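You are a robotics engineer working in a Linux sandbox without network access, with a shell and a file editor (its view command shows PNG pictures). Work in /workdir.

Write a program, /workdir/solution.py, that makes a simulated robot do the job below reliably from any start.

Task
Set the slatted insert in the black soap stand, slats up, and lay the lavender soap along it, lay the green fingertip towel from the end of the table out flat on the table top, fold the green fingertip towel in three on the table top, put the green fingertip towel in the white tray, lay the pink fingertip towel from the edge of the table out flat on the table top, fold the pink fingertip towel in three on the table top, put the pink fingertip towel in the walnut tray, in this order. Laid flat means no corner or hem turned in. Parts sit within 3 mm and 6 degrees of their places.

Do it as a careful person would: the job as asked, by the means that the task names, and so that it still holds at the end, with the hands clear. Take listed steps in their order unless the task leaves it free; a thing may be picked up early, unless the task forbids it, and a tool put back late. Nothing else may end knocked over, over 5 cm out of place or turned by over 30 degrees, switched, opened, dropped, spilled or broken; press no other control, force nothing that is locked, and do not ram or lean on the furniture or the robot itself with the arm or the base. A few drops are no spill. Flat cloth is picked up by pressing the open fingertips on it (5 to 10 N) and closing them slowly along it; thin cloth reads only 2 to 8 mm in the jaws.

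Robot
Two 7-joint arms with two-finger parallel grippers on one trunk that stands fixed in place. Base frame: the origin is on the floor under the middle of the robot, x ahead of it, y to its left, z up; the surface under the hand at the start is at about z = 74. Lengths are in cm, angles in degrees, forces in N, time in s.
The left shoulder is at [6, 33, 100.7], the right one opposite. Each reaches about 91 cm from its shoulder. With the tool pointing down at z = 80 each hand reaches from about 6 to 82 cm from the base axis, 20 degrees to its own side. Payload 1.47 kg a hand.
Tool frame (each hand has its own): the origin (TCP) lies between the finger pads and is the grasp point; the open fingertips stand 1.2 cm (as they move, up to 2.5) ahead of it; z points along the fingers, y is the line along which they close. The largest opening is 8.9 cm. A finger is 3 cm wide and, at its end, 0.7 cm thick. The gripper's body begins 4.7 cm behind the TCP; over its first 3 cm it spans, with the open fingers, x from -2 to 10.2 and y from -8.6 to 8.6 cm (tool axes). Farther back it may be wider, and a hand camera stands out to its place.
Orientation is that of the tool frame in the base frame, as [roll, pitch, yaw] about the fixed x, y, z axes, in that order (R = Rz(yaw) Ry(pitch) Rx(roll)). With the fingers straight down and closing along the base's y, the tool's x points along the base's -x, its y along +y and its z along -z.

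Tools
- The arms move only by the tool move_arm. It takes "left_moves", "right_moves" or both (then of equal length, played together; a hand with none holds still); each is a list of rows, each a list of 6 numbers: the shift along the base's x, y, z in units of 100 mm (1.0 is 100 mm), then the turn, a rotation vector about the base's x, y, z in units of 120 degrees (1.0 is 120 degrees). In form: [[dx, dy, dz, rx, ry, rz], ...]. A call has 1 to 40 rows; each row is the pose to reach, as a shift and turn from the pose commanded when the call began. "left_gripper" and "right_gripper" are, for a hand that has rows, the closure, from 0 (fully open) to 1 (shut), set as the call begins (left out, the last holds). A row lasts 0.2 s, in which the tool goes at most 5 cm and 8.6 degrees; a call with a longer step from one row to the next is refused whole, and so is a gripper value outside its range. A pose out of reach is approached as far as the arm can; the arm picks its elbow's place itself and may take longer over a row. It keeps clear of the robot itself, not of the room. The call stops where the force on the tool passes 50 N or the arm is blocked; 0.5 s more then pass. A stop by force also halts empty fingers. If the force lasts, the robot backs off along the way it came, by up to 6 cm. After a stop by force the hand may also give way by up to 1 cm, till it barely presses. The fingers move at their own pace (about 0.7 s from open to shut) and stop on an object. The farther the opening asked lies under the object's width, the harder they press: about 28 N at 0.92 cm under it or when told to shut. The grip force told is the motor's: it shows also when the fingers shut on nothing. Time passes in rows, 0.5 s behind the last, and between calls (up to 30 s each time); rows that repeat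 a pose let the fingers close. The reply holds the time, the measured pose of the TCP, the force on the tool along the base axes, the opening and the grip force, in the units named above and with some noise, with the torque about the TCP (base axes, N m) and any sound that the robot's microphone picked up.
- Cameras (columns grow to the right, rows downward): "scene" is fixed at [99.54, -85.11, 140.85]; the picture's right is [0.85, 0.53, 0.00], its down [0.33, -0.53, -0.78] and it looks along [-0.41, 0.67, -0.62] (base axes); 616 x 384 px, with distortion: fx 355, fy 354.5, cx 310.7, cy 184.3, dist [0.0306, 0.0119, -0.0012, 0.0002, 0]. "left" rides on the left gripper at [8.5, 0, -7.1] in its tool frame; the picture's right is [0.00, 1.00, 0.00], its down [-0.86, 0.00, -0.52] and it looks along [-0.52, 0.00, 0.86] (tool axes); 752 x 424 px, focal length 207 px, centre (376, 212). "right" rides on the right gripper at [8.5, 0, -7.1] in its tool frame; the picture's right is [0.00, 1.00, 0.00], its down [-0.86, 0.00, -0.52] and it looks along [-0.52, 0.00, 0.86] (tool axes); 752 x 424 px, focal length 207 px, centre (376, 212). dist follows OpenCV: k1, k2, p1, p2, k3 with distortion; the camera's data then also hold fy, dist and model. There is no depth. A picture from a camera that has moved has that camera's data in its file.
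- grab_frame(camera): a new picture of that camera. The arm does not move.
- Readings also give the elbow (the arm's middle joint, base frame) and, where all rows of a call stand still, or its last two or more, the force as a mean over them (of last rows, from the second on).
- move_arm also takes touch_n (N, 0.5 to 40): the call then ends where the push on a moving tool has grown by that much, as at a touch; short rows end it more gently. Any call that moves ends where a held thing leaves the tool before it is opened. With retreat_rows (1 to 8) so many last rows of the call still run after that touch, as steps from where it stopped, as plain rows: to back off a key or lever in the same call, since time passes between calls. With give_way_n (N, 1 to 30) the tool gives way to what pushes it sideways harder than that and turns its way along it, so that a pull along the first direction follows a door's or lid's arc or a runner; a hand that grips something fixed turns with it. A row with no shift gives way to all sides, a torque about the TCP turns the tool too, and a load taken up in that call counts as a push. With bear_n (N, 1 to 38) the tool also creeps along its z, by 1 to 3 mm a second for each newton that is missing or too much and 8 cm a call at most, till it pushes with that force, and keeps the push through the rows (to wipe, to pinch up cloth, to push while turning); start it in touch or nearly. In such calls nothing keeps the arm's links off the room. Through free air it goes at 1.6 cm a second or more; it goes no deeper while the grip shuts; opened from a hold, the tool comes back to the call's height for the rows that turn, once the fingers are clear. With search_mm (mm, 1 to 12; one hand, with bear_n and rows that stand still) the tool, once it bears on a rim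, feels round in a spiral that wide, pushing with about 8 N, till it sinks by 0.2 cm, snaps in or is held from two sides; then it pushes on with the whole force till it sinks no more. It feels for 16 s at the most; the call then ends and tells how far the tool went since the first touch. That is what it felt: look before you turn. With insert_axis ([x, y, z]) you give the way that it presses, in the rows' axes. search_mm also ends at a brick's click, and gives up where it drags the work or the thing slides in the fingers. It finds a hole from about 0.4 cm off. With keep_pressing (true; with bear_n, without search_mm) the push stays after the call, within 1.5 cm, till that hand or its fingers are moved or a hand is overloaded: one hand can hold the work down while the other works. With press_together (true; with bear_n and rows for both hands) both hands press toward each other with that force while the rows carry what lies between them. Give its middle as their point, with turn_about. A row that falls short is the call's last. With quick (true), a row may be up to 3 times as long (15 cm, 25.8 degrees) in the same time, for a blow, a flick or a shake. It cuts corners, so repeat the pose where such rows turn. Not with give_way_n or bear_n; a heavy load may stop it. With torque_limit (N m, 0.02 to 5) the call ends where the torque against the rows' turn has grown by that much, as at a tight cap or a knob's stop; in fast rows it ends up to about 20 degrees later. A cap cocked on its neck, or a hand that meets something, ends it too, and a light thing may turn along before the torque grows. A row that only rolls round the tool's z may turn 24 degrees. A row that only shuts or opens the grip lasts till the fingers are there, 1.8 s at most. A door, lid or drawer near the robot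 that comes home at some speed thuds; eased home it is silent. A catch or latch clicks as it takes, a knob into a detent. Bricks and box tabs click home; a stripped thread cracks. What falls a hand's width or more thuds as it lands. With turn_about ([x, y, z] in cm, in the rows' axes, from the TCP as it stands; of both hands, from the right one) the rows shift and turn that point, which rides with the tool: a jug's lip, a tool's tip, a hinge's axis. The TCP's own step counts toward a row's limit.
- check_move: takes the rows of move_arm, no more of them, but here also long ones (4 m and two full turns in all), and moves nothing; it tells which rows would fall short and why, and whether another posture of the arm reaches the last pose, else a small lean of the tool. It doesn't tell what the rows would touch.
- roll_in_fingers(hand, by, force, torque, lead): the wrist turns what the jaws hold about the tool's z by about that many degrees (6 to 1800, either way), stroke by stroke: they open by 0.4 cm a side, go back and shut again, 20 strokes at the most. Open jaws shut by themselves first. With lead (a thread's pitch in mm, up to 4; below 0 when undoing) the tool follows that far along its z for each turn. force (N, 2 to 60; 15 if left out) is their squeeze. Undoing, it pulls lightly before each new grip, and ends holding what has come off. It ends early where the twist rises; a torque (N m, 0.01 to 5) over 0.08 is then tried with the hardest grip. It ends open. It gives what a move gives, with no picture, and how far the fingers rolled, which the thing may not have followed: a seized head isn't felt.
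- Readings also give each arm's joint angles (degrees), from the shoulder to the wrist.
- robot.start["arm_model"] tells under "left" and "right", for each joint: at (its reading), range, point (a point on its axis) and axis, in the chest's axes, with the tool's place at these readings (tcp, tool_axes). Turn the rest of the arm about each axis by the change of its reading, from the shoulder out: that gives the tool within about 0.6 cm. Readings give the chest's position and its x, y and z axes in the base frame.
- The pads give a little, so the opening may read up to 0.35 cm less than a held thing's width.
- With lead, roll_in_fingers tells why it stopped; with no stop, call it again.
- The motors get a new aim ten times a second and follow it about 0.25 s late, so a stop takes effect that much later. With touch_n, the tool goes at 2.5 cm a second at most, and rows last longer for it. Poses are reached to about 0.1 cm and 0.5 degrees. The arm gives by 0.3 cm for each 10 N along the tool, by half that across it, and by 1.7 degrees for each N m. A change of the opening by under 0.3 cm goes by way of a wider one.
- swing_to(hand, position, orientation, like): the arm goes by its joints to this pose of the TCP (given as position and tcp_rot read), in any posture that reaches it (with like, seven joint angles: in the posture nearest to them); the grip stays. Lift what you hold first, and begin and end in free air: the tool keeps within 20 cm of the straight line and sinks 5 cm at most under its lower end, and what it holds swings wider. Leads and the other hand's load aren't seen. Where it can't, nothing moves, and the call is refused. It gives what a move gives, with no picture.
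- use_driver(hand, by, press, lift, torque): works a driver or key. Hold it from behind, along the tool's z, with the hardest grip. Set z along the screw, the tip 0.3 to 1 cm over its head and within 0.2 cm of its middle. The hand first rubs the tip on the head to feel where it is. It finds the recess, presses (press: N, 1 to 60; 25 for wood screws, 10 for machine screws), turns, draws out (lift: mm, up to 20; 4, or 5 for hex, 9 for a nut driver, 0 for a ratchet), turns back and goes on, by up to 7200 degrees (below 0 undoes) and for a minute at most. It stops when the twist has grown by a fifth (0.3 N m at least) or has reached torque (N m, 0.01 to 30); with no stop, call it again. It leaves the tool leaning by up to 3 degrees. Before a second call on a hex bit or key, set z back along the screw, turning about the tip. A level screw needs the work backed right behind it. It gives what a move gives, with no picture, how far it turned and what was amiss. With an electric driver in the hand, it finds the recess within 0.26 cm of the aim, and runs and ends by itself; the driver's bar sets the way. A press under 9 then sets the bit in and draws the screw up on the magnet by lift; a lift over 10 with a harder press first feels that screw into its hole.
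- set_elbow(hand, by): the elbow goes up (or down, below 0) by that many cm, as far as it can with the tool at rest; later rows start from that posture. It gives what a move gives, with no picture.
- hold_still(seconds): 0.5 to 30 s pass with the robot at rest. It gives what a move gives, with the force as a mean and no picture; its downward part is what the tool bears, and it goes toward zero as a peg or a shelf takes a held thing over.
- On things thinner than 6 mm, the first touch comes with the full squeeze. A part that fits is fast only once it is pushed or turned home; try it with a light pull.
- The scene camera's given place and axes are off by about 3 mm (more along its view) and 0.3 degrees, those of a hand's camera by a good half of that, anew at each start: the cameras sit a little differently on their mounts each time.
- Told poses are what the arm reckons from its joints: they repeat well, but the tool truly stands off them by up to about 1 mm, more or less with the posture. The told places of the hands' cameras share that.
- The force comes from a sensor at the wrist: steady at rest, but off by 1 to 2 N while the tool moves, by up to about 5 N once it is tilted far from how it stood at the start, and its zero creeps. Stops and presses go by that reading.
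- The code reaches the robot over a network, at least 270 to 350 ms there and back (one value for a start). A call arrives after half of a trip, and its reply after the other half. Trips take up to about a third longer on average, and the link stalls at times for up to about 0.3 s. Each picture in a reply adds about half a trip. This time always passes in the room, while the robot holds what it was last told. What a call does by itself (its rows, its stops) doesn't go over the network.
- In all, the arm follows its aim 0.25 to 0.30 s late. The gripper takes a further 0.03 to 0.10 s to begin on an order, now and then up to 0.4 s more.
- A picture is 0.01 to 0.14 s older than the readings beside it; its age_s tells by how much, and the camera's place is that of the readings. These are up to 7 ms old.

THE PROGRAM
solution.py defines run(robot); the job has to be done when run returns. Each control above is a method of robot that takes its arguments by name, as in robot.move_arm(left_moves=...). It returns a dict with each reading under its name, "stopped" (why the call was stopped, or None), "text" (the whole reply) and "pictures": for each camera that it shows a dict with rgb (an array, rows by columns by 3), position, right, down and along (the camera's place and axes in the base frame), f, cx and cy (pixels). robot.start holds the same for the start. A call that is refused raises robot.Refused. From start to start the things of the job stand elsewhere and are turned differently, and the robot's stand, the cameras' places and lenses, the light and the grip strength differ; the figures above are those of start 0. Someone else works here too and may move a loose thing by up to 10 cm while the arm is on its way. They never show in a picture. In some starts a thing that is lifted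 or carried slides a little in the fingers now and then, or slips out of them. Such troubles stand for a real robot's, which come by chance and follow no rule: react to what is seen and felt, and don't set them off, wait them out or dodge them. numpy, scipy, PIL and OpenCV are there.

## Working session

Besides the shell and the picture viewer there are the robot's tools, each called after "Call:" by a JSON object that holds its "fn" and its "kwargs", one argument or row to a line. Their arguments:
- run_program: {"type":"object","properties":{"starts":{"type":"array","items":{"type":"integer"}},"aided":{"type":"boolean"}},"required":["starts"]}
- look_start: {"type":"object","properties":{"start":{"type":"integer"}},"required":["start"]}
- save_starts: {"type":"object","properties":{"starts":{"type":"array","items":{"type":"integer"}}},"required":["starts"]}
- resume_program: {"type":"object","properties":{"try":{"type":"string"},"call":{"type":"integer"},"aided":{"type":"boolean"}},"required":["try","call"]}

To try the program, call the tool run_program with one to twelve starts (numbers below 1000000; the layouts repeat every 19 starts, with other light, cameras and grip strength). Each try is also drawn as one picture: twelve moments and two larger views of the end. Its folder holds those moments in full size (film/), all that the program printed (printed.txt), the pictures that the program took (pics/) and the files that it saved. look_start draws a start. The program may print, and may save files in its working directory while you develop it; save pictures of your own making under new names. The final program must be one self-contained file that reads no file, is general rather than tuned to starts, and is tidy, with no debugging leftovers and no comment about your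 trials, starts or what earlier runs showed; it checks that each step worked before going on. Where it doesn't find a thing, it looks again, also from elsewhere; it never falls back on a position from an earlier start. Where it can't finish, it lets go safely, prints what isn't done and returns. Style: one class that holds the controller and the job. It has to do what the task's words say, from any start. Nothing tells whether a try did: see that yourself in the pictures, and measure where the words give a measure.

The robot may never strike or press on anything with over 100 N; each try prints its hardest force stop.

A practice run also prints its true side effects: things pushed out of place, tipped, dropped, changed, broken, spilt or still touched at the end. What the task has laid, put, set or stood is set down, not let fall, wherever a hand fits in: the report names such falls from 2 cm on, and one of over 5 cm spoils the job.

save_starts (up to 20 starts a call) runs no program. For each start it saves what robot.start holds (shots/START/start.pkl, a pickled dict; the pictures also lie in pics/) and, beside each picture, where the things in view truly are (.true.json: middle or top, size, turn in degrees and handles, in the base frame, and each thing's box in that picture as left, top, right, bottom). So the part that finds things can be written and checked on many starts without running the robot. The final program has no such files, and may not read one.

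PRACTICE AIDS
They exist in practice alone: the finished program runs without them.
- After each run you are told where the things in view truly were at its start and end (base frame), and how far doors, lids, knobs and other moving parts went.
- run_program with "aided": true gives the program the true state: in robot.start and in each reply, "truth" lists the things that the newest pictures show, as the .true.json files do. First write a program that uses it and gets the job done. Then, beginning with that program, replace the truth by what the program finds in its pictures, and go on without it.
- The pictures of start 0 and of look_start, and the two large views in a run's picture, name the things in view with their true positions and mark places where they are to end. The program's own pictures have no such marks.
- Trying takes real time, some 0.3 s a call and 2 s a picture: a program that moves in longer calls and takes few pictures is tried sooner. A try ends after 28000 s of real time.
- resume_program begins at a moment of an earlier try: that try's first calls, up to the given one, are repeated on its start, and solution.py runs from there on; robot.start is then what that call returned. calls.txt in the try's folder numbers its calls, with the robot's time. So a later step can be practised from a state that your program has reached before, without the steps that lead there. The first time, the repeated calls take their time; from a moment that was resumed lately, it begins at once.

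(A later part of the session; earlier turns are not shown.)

Call:
{"fn": "run_program", "kwargs": {
  "starts": [19,24,26,27,29,33,36,37],
  "aided": true
}}

```text
start 19: the program ran to its end; ended at 225 s after 128 calls; force stops 0; side effects: none; picture: runs/009_start19/film.png
truly, at the start (base frame, cm): slatted insert middle [81.0, 1.1, 74.8], turned 19.0 degrees; lavender soap middle [64.5, -19.9, 75.1], turned -33.0 degrees; fingertip towel middle [63.7, 25.4, 76.5], its own corners [[68.5, 24.6, 74.3], [63.5, 16.5, 74.3], [56.8, 17.4, 74.3], [71.7, 29.7, 74.3]], 23% lying open; table top top [70.0, -30.5, 74.0], turned -90.0 degrees; tray white top [54.7, -52.9, 74.6], turned -2.0 degrees; fingertip towel middle [40.0, 23.2, 76.0], its own corners [[43.3, 30.8, 74.3], [49.0, 22.9, 74.3], [28.0, 18.2, 74.3], [41.1, 28.5, 76.7]], 34% lying open; tray walnut top [48.0, -33.2, 74.6], turned 2.0 degrees; white tray middle [54.7, -52.9, 75.3], turned -2.0 degrees; blue pyjama top middle [67.4, -84.9, 76.9], its own corners (two of the hem, then the upper outer ends) [[72.2, -86.9, 74.2], [65.7, -86.4, 74.1], [58.9, -87.0, 74.1], [73.9, -81.2, 74.1]], the middle of its top edge [61.9, -83.5, 76.2], 20% lying open; soap stand middle [67.0, -8.5, 74.9], turned -90.0 degrees; walnut tray middle [48.0, -33.2, 75.3], turned 2.0 degrees
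truly, at the end (base frame, cm): slatted insert middle [67.0, -8.5, 75.8], turned 90.0 degrees; lavender soap middle [64.5, -19.9, 75.1], turned -33.0 degrees; fingertip towel middle [63.7, 25.4, 76.5], its own corners [[68.5, 24.6, 74.3], [63.5, 16.5, 74.3], [56.8, 17.4, 74.3], [71.7, 29.7, 74.3]], 23% lying open; table top top [70.0, -30.5, 74.0], turned -90.0 degrees; tray white top [54.7, -52.9, 74.6], turned -2.0 degrees; fingertip towel middle [40.0, 23.2, 76.0], its own corners [[43.3, 30.8, 74.3], [49.0, 22.9, 74.3], [28.0, 18.2, 74.3], [41.1, 28.5, 76.7]], 34% lying open; tray walnut top [48.0, -33.2, 74.6], turned 2.0 degrees; soap stand middle [67.0, -8.5, 74.9], turned -90.0 degrees; walnut tray middle [48.0, -33.2, 75.3], turned 2.0 degrees
False

start 24: the program ran to its end; ended at 176 s after 103 calls; force stops 0; side effects: none; picture: runs/009_start24/film.png
truly, at the start (base frame, cm): slatted insert middle [61.5, 18.3, 74.8], turned -45.0 degrees; lavender soap middle [76.0, 10.2, 75.1], turned 77.0 degrees; fingertip towel middle [63.7, 35.4, 76.5], its own corners [[68.5, 34.6, 74.3], [63.5, 26.5, 74.3], [56.8, 27.4, 74.3], [71.7, 39.7, 74.3]], 23% lying open; table top top [70.0, -20.5, 74.0], turned -90.0 degrees; tray white top [52.7, -42.6, 74.6], turned 3.0 degrees; fingertip towel middle [40.0, 33.2, 76.0], its own corners [[43.3, 40.8, 74.3], [49.0, 32.9, 74.3], [28.0, 28.2, 74.3], [41.1, 38.5, 76.7]], 34% lying open; tray walnut top [50.4, -22.9, 74.6], turned 7.0 degrees; walnut tray middle [50.4, -22.9, 75.3], turned 7.0 degrees; soap stand middle [67.0, 1.5, 74.9], turned -90.0 degrees
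truly, at the end (base frame, cm): slatted insert middle [67.0, 1.5, 75.8], turned -90.0 degrees; lavender soap middle [72.8, 17.6, 75.1], turned 73.0 degrees; fingertip towel middle [63.7, 35.4, 76.5], its own corners [[68.5, 34.6, 74.3], [63.5, 26.5, 74.3], [56.8, 27.4, 74.3], [71.7, 39.7, 74.3]], 23% lying open; table top top [70.0, -20.5, 74.0], turned -90.0 degrees; tray white top [52.7, -42.6, 74.6], turned 3.0 degrees; fingertip towel middle [40.0, 33.2, 76.0], its own corners [[43.3, 40.8, 74.3], [49.0, 32.9, 74.3], [28.0, 28.2, 74.3], [41.1, 38.5, 76.7]], 34% lying open; tray walnut top [50.4, -22.9, 74.6], turned 7.0 degrees; soap stand middle [67.0, 1.5, 74.9], turned -90.0 degrees; walnut tray middle [50.4, -22.9, 75.3], turned 7.0 degrees; white tray middle [52.7, -42.6, 75.3], turned 3.0 degrees
False

start 26: the program ran to its end; ended at 234 s after 136 calls; force stops 0; side effects: none; picture: runs/009_start26/film.png
truly, at the start (base frame, cm): slatted insert middle [79.6, 5.3, 74.8], turned 53.0 degrees; lavender soap middle [57.4, 2.7, 75.1], turned -6.0 degrees; fingertip towel middle [63.7, 35.4, 76.5], its own corners [[68.5, 34.6, 74.3], [63.5, 26.5, 74.3], [56.8, 27.4, 74.3], [71.7, 39.7, 74.3]], 23% lying open; table top top [70.0, -20.5, 74.0], turned -90.0 degrees; tray white top [47.1, -42.2, 74.6], turned 4.0 degrees; fingertip towel middle [40.0, 33.2, 76.0], its own corners [[43.3, 40.8, 74.3], [49.0, 32.9, 74.3], [28.0, 28.2, 74.3], [41.1, 38.5, 76.7]], 34% lying open; tray walnut top [49.6, -22.2, 74.6], turned -2.0 degrees; walnut tray middle [49.6, -22.2, 75.3], turned -2.0 degrees; soap stand middle [67.0, 1.5, 74.9], turned -90.0 degrees; white tray middle [47.1, -42.2, 75.3], turned 4.0 degrees
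truly, at the end (base frame, cm): slatted insert middle [67.1, 1.7, 75.8], turned -90.0 degrees; lavender soap middle [57.4, 2.7, 75.1], turned -6.0 degrees; fingertip towel middle [63.7, 35.4, 76.5], its own corners [[68.5, 34.6, 74.3], [63.5, 26.5, 74.3], [56.8, 27.4, 74.3], [71.7, 39.7, 74.3]], 23% lying open; table top top [70.0, -20.5, 74.0], turned -90.0 degrees; tray white top [47.1, -42.2, 74.6], turned 4.0 degrees; fingertip towel middle [40.0, 33.2, 76.0], its own corners [[43.3, 40.8, 74.3], [49.0, 32.9, 74.3], [28.0, 28.2, 74.3], [41.1, 38.5, 76.7]], 34% lying open; tray walnut top [49.6, -22.2, 74.6], turned -2.0 degrees; soap stand middle [67.0, 1.5, 74.9], turned -90.0 degrees; white tray middle [47.1, -42.2, 75.3], turned 4.0 degrees; walnut tray middle [49.6, -22.2, 75.3], turned -2.0 degrees
False

start 27: the program ran to its end; ended at 206 s after 120 calls; force stops 0; side effects: none; picture: runs/009_start27/film.png
truly, at the start (base frame, cm): slatted insert middle [81.8, 9.1, 74.8], turned -71.0 degrees; lavender soap middle [60.2, 12.8, 75.1], turned 88.0 degrees; fingertip towel middle [63.7, 35.4, 76.5], its own corners [[68.5, 34.6, 74.3], [63.5, 26.5, 74.3], [56.8, 27.4, 74.3], [71.7, 39.7, 74.3]], 23% lying open; table top top [70.0, -20.5, 74.0], turned -90.0 degrees; tray white top [53.1, -43.8, 74.6], turned 0.0 degrees; fingertip towel middle [44.6, 33.1, 75.9], its own corners [[48.1, 40.7, 74.3], [54.2, 32.7, 74.3], [32.6, 30.2, 74.3], [41.7, 46.8, 74.3]], 40% lying open; tray walnut top [51.0, -23.2, 74.6], turned -6.0 degrees; walnut tray middle [51.0, -23.2, 75.3], turned -6.0 degrees; soap stand middle [67.0, 1.5, 74.9], turned -90.0 degrees
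truly, at the end (base frame, cm): slatted insert middle [67.1, 1.7, 75.8], turned -90.0 degrees; lavender soap middle [60.2, 12.8, 75.1], turned 88.0 degrees; fingertip towel middle [63.7, 35.4, 76.5], its own corners [[68.5, 34.6, 74.3], [63.5, 26.5, 74.3], [56.8, 27.4, 74.3], [71.7, 39.7, 74.3]], 23% lying open; table top top [70.0, -20.5, 74.0], turned -90.0 degrees; tray white top [53.1, -43.8, 74.6], turned 0.0 degrees; fingertip towel middle [44.6, 33.1, 75.9], its own corners [[48.1, 40.7, 74.3], [54.2, 32.7, 74.3], [32.6, 30.2, 74.3], [41.7, 46.8, 74.3]], 40% lying open; tray walnut top [51.0, -23.2, 74.6], turned -6.0 degrees; soap stand middle [67.0, 1.5, 74.9], turned -90.0 degrees; walnut tray middle [51.0, -23.2, 75.3], turned -6.0 degrees; white tray middle [53.1, -43.8, 75.3], turned 0.0 degrees
False

start 29: the program ran to its end; ended at 209 s after 120 calls; force stops 0; side effects: none; picture: runs/009_start29/film.png
truly, at the start (base frame, cm): slatted insert middle [79.4, 6.1, 74.8], turned -123.0 degrees; lavender soap middle [63.7, -19.5, 75.1], turned 12.0 degrees; fingertip towel middle [63.7, 25.4, 76.5], its own corners [[68.5, 24.6, 74.3], [63.5, 16.5, 74.3], [56.8, 17.4, 74.3], [71.7, 29.7, 74.3]], 23% lying open; table top top [70.0, -30.5, 74.0], turned -90.0 degrees; tray white top [53.6, -52.1, 74.6], turned 0.0 degrees; fingertip towel middle [40.0, 23.2, 76.0], its own corners [[43.3, 30.8, 74.3], [49.0, 22.9, 74.3], [28.0, 18.2, 74.3], [41.1, 28.5, 76.7]], 34% lying open; tray walnut top [46.4, -34.8, 74.6], turned -1.0 degrees; walnut tray middle [46.4, -34.8, 75.3], turned -1.0 degrees; soap stand middle [67.0, -8.5, 74.9], turned -90.0 degrees
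truly, at the end (base frame, cm): slatted insert middle [67.0, -8.5, 75.8], turned -90.0 degrees; lavender soap middle [63.7, -19.5, 75.1], turned 12.0 degrees; fingertip towel middle [63.7, 25.4, 76.5], its own corners [[68.5, 24.6, 74.3], [63.5, 16.5, 74.3], [56.8, 17.4, 74.3], [71.7, 29.7, 74.3]], 23% lying open; table top top [70.0, -30.5, 74.0], turned -90.0 degrees; tray white top [53.6, -52.1, 74.6], turned 0.0 degrees; fingertip towel middle [40.0, 23.2, 76.0], its own corners [[43.3, 30.8, 74.3], [49.0, 22.9, 74.3], [28.0, 18.2, 74.3], [41.1, 28.5, 76.7]], 34% lying open; soap stand middle [67.0, -8.5, 74.9], turned -90.0 degrees; walnut tray middle [46.4, -34.8, 75.3], turned -1.0 degrees
False

start 33: the program ran to its end; ended at 178 s after 104 calls; force stops 0; side effects: none; picture: runs/009_start33/film.png
truly, at the start (base frame, cm): slatted insert middle [67.2, 23.1, 74.8], turned -61.0 degrees; lavender soap middle [71.4, -10.4, 75.1], turned 173.0 degrees; fingertip towel middle [63.7, 40.4, 76.5], its own corners [[68.5, 39.6, 74.3], [63.5, 31.5, 74.3], [56.8, 32.4, 74.3], [71.7, 44.7, 74.3]], 23% lying open; table top top [70.0, -15.5, 74.0], turned -90.0 degrees; tray white top [51.9, -36.3, 74.6], turned -9.0 degrees; fingertip towel middle [40.0, 38.2, 76.0], its own corners [[43.3, 45.8, 74.3], [49.0, 37.9, 74.3], [28.0, 33.2, 74.3], [41.1, 43.5, 76.7]], 34% lying open; tray walnut top [47.8, -16.2, 74.6], turned -5.0 degrees; blue pyjama top middle [67.4, -69.9, 76.9], its own corners (two of the hem, then the upper outer ends) [[72.2, -71.9, 74.2], [65.7, -71.4, 74.1], [58.9, -72.0, 74.1], [73.9, -66.2, 74.1]], the middle of its top edge [61.9, -68.5, 76.2], 20% lying open; white tray middle [51.9, -36.3, 75.3],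 turned -9.0 degrees
truly, at the end (base frame, cm): slatted insert middle [67.0, 6.6, 75.8], turned -89.0 degrees; lavender soap middle [71.4, -10.4, 75.1], turned 173.0 degrees; fingertip towel middle [63.7, 40.4, 76.5], its own corners [[68.5, 39.6, 74.3], [63.5, 31.5, 74.3], [56.8, 32.4, 74.3], [71.7, 44.7, 74.3]], 23% lying open; table top top [70.0, -15.5, 74.0], turned -90.0 degrees; tray white top [51.9, -36.3, 74.6], turned -9.0 degrees; fingertip towel middle [40.0, 38.2, 76.0], its own corners [[43.3, 45.8, 74.3], [49.0, 37.9, 74.3], [28.0, 33.2, 74.3], [41.1, 43.5, 76.7]], 34% lying open; tray walnut top [47.8, -16.2, 74.6], turned -5.0 degrees; soap stand middle [67.0, 6.5, 74.9], turned -90.0 degrees; walnut tray middle [47.8, -16.2, 75.3], turned -5.0 degrees; white tray middle [51.9, -36.3, 75.3], turned -9.0 degrees
False

start 36: the program ran to its end; ended at 201 s after 107 calls; force stops 0; side effects: none; picture: runs/009_start36/film.png
truly, at the start (base frame, cm): slatted insert middle [65.1, -9.0, 74.8], turned -174.0 degrees; lavender soap middle [77.4, -13.0, 75.1], turned -122.0 degrees; fingertip towel middle [63.7, 35.3, 76.5], its own corners [[68.6, 34.5, 74.3], [63.5, 26.4, 74.3], [56.8, 27.4, 74.3], [71.7, 39.6, 74.3]], 23% lying open; table top top [70.0, -20.5, 74.0], turned -90.0 degrees; tray white top [48.8, -41.3, 74.6], turned -2.0 degrees; fingertip towel middle [44.9, 37.7, 75.8], its own corners [[48.1, 45.1, 74.3], [54.6, 35.6, 74.3], [32.9, 35.0, 74.3], [46.5, 42.2, 75.8]], 36% lying open; tray walnut top [50.8, -23.0, 74.6], turned 3.0 degrees; white tray middle [48.8, -41.3, 75.3], turned -2.0 degrees
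truly, at the end (base frame, cm): slatted insert middle [67.1, 1.5, 75.8], turned -90.0 degrees; lavender soap middle [46.5, 6.0, 75.1], turned -180.0 degrees; fingertip towel middle [63.7, 35.3, 76.5], its own corners [[68.6, 34.5, 74.3], [63.5, 26.4, 74.3], [56.8, 27.4, 74.3], [71.7, 39.6, 74.3]], 23% lying open; table top top [70.0, -20.5, 74.0], turned -90.0 degrees; tray white top [48.8, -41.3, 74.6], turned -2.0 degrees; fingertip towel middle [44.9, 37.7, 75.8], its own corners [[48.1, 45.1, 74.3], [54.6, 35.6, 74.3], [32.9, 35.0, 74.3], [46.5, 42.2, 75.8]], 36% lying open; tray walnut top [50.8, -23.0, 74.6], turned 3.0 degrees; soap stand middle [67.0, 1.5, 74.9], turned -90.0 degrees; white tray middle [48.8, -41.3, 75.3], turned -2.0 degrees; walnut tray middle [50.8, -23.0, 75.3], turned 3.0 degrees
False

start 37: the program ran to its end; ended at 175 s after 107 calls; force stops 0; side effects: none; picture: runs/009_start37/film.png
truly, at the start (base frame, cm): slatted insert middle [57.6, -6.4, 74.8], turned 76.0 degrees; lavender soap middle [71.3, -34.7, 75.1], turned -65.0 degrees; fingertip towel middle [58.7, 10.4, 76.5], its own corners [[63.6, 9.6, 74.3], [58.5, 1.5, 74.3], [51.8, 2.4, 74.3], [66.7, 14.7, 74.3]], 23% lying open; table top top [65.0, -45.5, 74.0], turned -90.0 degrees; tray white top [48.5, -67.9, 74.6], turned 4.0 degrees; fingertip towel middle [35.0, 8.2, 76.0], its own corners [[38.3, 15.8, 74.3], [44.0, 7.9, 74.3], [23.0, 3.2, 74.3], [36.1, 13.5, 76.7]], 34% lying open; tray walnut top [43.1, -49.1, 74.6], turned -4.0 degrees; walnut tray middle [43.1, -49.1, 75.3], turned -4.0 degrees; soap stand middle [62.0, -23.5, 74.9], turned -90.0 degrees
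truly, at the end (base frame, cm): slatted insert middle [61.9, -23.4, 75.8], turned 91.0 degrees; lavender soap middle [71.3, -34.7, 75.1], turned -65.0 degrees; fingertip towel middle [58.7, 10.4, 76.5], its own corners [[63.6, 9.6, 74.3], [58.5, 1.5, 74.3], [51.8, 2.4, 74.3], [66.7, 14.7, 74.3]], 23% lying open; table top top [65.0, -45.5, 74.0], turned -90.0 degrees; tray white top [48.5, -67.9, 74.6], turned 4.0 degrees; fingertip towel middle [35.0, 8.2, 76.0], its own corners [[38.3, 15.8, 74.3], [44.0, 7.9, 74.3], [23.0, 3.2, 74.3], [36.1, 13.5, 76.7]], 34% lying open; tray walnut top [43.1, -49.1, 74.6], turned -4.0 degrees; soap stand middle [62.0, -23.5, 74.9], turned -90.0 degrees; walnut tray middle [43.1, -49.1, 75.3], turned -4.0 degrees
False
```

```bash
cd /workdir && grep -v " mv \| pic " runs/009_start37/log.txt | cut -c1-130 | sed -n 3,36p; echo; grep -h "in stand" runs/009_start*/log.txt | awk '{print $(NF>0?1:1)}' >/dev/null; for s in 19 24 26 27 29 33 36; do grep -h "held\|rest\|in stand insert\|close stand" runs/009_start$s/log.txt | head -6 | sed 's/^.*#[0-9]*\] //' | cut -c1-45 | tr '\n' ';'; echo; done
```

```text
[  12  10.2 #5] look stand 0.96 [ 62.25 -23.75 -90.  ]
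[  20  10.2 #5] look insert 1.13 [57.75 -6.5  75.  ]
[  23  10.2 #5] look soap 0.97 [ 71.5 -35.  -65. ]
[  25  10.2 #5] look walnut tray 0.44 [ 43.5  -54.25   0.  ]
[  28  10.2 #5] look white tray 0.87 [ 48.5  -68.75   5.  ]
[  29  10.2 #5] look green 2.41 [58.73 10.23]
[  29  10.2 #5] look pink 0 False
[  36  20.2 #8] look walnut tray 0.57 [ 43.25 -48.25  -5.  ]
[  37  20.2 #8] look pink 3.22 [33.92  7.72]
[  37  20.2 #8] bounds (22.125, -114.0, 22.5) middle [ 39.62 -20.11]
[  37  20.2 #8] plan insert right 0 True
[  42  26.3 #10] close stand 1.02 [ 62.2 -23.5 -90. ] [ 62.25 -23.75 -90.  ]
[  42  26.3 #10] in stand insert 0.55 [-0.61  0.51 -0.18]
[  45  29.1 #12] close insert 0.98 [57.8  -6.55 76.26] [57.75 -6.5  75.  ]
[  45  29.1 #12] rough insert 1.18 [57.75 -6.5  75.  ]
[  53  37.7 #17] held 1.09 [0.21 0.12 0.57]
[  57  42.1 #19] rest 7.463119206407853e-06
[  59  45.2 #21] plan insert right 0 True
[  61  46.6 #23] close stand 1.01 [ 62.2  -23.46 -90.  ] [ 62.2 -23.5 -90. ]
[  62  46.6 #23] in stand insert 1.28 [-0.07  0.    0.67]
[  62  46.6 #23] plan soap right 0 True
[  64  48.8 #25] close stand 1.02 [ 62.18 -23.48 -90.  ] [ 62.2  -23.46 -90.  ]
[  64  48.8 #25] in stand soap 1.04 [0.35 0.09 0.18]
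[  71  58.0 #30] plan soap right 0 True
[  72  59.4 #32] close stand 1.01 [ 62.21 -23.47 -90.  ] [ 62.18 -23.48 -90.  ]
[  72  59.4 #32] in stand soap 1.04 [0.36 0.01 0.18]
[  79  68.8 #37] plan soap right 0 True
[  80  70.2 #39] close stand 1.03 [ 62.2  -23.48 -89.82] [ 62.21 -23.47 -90.  ]
[  80  70.2 #39] in stand soap 1.03 [0.34 0.08 0.18]
[  87  79.9 #44] plan soap right 0 True
[  88  81.3 #46] close stand 1.03 [ 62.2  -23.51 -90.  ] [ 62.2  -23.48 -89.82]
[  88  81.3 #46] in stand soap 1.04 [0.36 0.08 0.18]
[  95  90.2 #51] plan soap right 0 True
[  97  91.7 #53] close stand 1.03 [ 62.2  -23.48 -89.82] [ 62.2  -23.51 -90.  ]

close stand 0.92 [ 66.96  -8.49 -89.82] [ 67.;in stand insert 0.49 [-0.66  0.49 -0.36];mv carry_part<set_in_stand 13 R[55.4, -6.4, 4;close stand 0.94 [ 66.96  -8.45 -89.82] [ 66.;in stand insert 0.49 [-0.66  0.48 -0.18];close stand 0.93 [ 66.95  -8.45 -89.82] [ 66.;
close stand 1.01 [ 66.97   1.41 -90.  ] [ 67.;in stand insert 0.53 [-0.57 -0.25  0.86];held 1.06 [ 0.03 -0.04  0.33];rest 1.4926238424139981e-05;close stand 1.0 [ 67.     1.44 -89.82] [ 66.9;in stand insert 1.44 [-0.06 -0.1   0.31];
close stand 1.01 [ 66.99   1.73 -89.64] [ 67.;in stand insert 0.52 [ 0.41 -0.33 -0.31];held 0.84 [-0.02 -0.23  0.12];rest 0.5200186577781267;close stand 1.0 [ 67.03   1.77 -89.82] [ 66.9;in stand insert 0.52 [ 0.39 -0.36 -0.18];
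close stand 0.87 [ 67.03   1.67 -90.18] [ 67.;in stand insert 0.53 [ 0.39 -0.5   0.36];held 0.91 [-0.01  0.02 -0.45];rest 0.030003731562447955;close stand 0.89 [ 67.03   1.68 -89.69] [ 67.;in stand insert 1.33 [ 0.08 -0.06 -0.99];
close stand 0.92 [ 66.98  -8.69 -89.82] [ 66.;in stand insert 0.54 [ 0.34  0.54 -0.13];held 0.99 [-0.06  0.16 -0.45];rest 0.0800074631192047;close stand 0.93 [ 66.98  -8.7  -90.  ] [ 66.;in stand insert 1.25 [ 0.04 -0.03  0.36];
close stand 0.96 [ 66.99   6.79 -89.64] [ 67.;in stand insert 0.47 [ 0.41 -0.4   0.18];held 0.93 [-0.06 -0.02  0.21];rest 0.050000000000000044;close stand 0.93 [ 66.96   6.8  -89.64] [ 66.;in stand insert 1.25 [-0.03 -0.13  0.49];
close stand 0.9 [ 66.99   1.39 -89.82] [ 66.7;in stand insert 0.49 [-0.65  0.53 -0.49];held 0.93 [-0.02 -0.21 -0.45];rest -0.029962684494901692;close stand 0.82 [ 66.98   1.67 -89.64] [ 66.;in stand insert 1.21 [ 0.07 -0.13 -0.18];
```

```bash
cd /workdir && grep -v " pic \|look \|travel" runs/009_start26/log.txt | sed 's/^\[ *[0-9]* */[/' | cut -c1-110 | sed -n 4,34p; grep "slide" runs/009_start2[47]/log.txt | cut -c20-140 | head -12;  grep -h -A1 "left the tool" runs/009*/log.txt | cut -c1-150
```

```text
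[10.4 #5] plan insert left inf False
[24.3 #7] mv slide_nearer<set_in_stand 7 L[81.1, 4.5, 2.5] F[0.3, 0.0, 0.7] g2.48 stopped in row 6 (left hand)
[25.7 #8] mv slide_nearer<set_in_stand 3 L[81.3, 4.4, 2.5] F[-1.4, 0.7, 4.4] g2.48 
[28.6 #9] mv slide_nearer<set_in_stand 10 L[78.4, 10.2, 2.5] F[2.9, -1.8, 10.2] g2.52 
[32.2 #11] close insert 0.74 [76.74 12.58 54.64] [76.33 11.11 55.  ]
[32.2 #11] rough insert 1.69 [76.83 14.11 55.  ]
[32.2 #11] plan insert left 26 False
[34.8 #13] close insert 1.14 [76.74 14.05 55.18] [76.72 14.02 55.18]
[34.8 #13] rough insert 1.73 [76.72 14.02 55.  ]
[37.1 #14] mv take_part<set_in_stand 2 L[77.1, 14.7, 3.4] F[0.7, 0.2, 0.0] g7.07 
[39.2 #15] mv take_part<set_in_stand 6 L[77.1, 14.6, 0.9] F[0.4, 0.0, 0.1] g7.07 
[40.8 #16] mv take_part<set_in_stand 3 L[77.1, 14.6, 0.9] F[0.3, 0.1, 0.2] g5.59 
[44.3 #17] mv carry_part<put_aside 13 L[47.2, 14.0, 4.7] F[0.4, 0.1, -0.3] g5.59 
[45.7 #18] mv set_down<put_aside 3 L[47.4, 14.0, 2.1] F[0.0, -0.1, -0.2] g5.59 
[48.0 #19] mv set_down<put_aside 9 L[47.4, 14.0, 0.8] F[0.0, -0.2, 0.2] g5.59 stopped in row 8 (left hand): TO
[49.7 #20] mv set_in_stand<run 3 L[47.4, 14.0, 0.8] F[0.4, 0.0, 0.4] g6.81 
[50.9 #21] mv set_in_stand<run 2 L[47.4, 13.9, 9.0] F[0.6, 0.3, 0.3] g6.81 
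[50.9 #21] plan insert left 0 True
[54.6 #23] close stand 1.01 [ 66.99   1.73 -89.64] [ 67.    1.5 -90. ]
[54.6 #23] in stand insert 0.52 [ 0.41 -0.33 -0.31]
[58.7 #25] close insert 1.15 [46.7  13.96 -0.49] [46.62 13.98  0.  ]
[58.7 #25] rough insert 1.94 [46.88 13.98  0.  ]
[61.0 #26] mv take_part<set_in_stand 2 L[46.7, 14.0, 2.6] F[0.1, -0.2, 0.1] g7.07 
[62.6 #27] mv take_part<set_in_stand 4 L[46.6, 13.9, 0.7] F[0.3, 0.2, 0.0] g7.07 
[64.2 #28] mv take_part<set_in_stand 3 L[46.6, 13.9, 0.8] F[-0.1, 0.2, 0.9] g5.59 
[67.7 #29] mv carry_part<set_in_stand 13 L[67.1, 1.7, 4.5] F[0.1, -0.2, -0.2] g5.59 
[67.7 #30] held 0.84 [-0.02 -0.23  0.12]
[69.8 #31] mv set_down<seat_part 3 L[67.0, 2.0, 2.7] F[0.1, -0.2, 0.1] g5.59 
[71.5 #32] mv set_down<seat_part 8 L[67.0, 1.9, 2.2] F[0.1, -0.2, 0.5] g5.59 stopped in row 5 (left hand): TOU
[71.5 #32] rest 0.5200186577781267
[74.7 #33] mv carry_part<put_aside 12 L[46.6, 14.0, 4.5] F[0.0, -0.2, -0.4] g5.59 
g.txt:[  45  47.4 #21] mv travel<slide_nearer 13 L[77.3, 9.9, 4.8] F[-0.1, -0.1, 0.2] g2.56 R[42.0, -32.7, 25.0] F[-0.1, 
g.txt:[  47  49.6 #22] mv slide_nearer<set_in_stand 8 L[77.3, 9.8, 3.0] F[0.2, -0.3, 0.6] g2.56 stopped in row 7 (left ha
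g.txt:[  48  51.1 #23] mv slide_nearer<set_in_stand 3 L[77.5, 9.8, 3.0] F[-0.5, -0.1, 3.7] g2.56 
g.txt:[  50  53.7 #24] mv slide_nearer<set_in_stand 9 L[74.4, 15.3, 3.0] F[2.2, -2.8, 11.4] g2.56 
g.txt:[  38  22.3 #6] mv travel<slide_nearer 13 L[83.3, 8.8, 4.2] F[-0.5, 0.0, -0.2] g2.43 R[42.0, -32.2, 25.0] F[0.0, -0
g.txt:[  40  24.5 #7] mv slide_nearer<set_in_stand 7 L[83.2, 8.8, 2.5] F[-0.1, 0.0, 0.2] g2.43 stopped in row 7 (left han
g.txt:[  41  25.9 #8] mv slide_nearer<set_in_stand 3 L[83.5, 8.8, 2.5] F[-1.4, 0.7, 4.4] g2.43 
g.txt:[  43  28.8 #9] mv slide_nearer<set_in_stand 10 L[78.9, 12.5, 2.6] F[4.1, -3.1, 12.2] g2.48 
[  48  55.0 #23] mv carry_part<set_in_stand 13 R[55.4, -6.4, 4.5] F[0.8, -1.1, 0.4] g4.61 stopped in row 9 (right hand): the held thing left the tool
[  49  56.6 #24] mv set_in_stand<run 3 R[55.3, -6.2, 4.5] F[0.4, 0.3, -0.1] g6.79 
```

```bash
cd /workdir; ls; ls src tools exp runs | head -120; wc -l src/*.py
```

```text
exp
lab.py
pics
runs
shots
solution.py
src
start0
tools
view
exp:
e1.py
e2.py
e3.py
e4.py
e5.py
e6.py
e7.py

runs:
002_start0
003_start0
004_start0
005_start0
005_start1
005_start3
005_start4
006_start0
006_start10
006_start14
006_start3
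006_start5
006_start9
007_start0
007_start10
007_start14
007_start15
007_start17
007_start3
007_start5
007_start9
008_start0
008_start1
008_start11
008_start16
008_start18
008_start3
008_start5
008_start8
009_start19
009_start24
009_start26
009_start27
009_start29
009_start33
009_start36
009_start37

src:
a_base.py
b_eye.py
c_parts.py
core.py
core_old.py
d_cloth.py
dev.py
eye.py

tools:
build.py
colors.py
kin.py
montage.py
ortho.py
t_find.py
t_fit.py
t_over.py
tab.py
v1.py
v2.py
  204 src/a_base.py
  167 src/b_eye.py
  146 src/c_parts.py
  521 src/core.py
  379 src/core_old.py
    4 src/d_cloth.py
   41 src/dev.py
   84 src/eye.py
 1546 total
```

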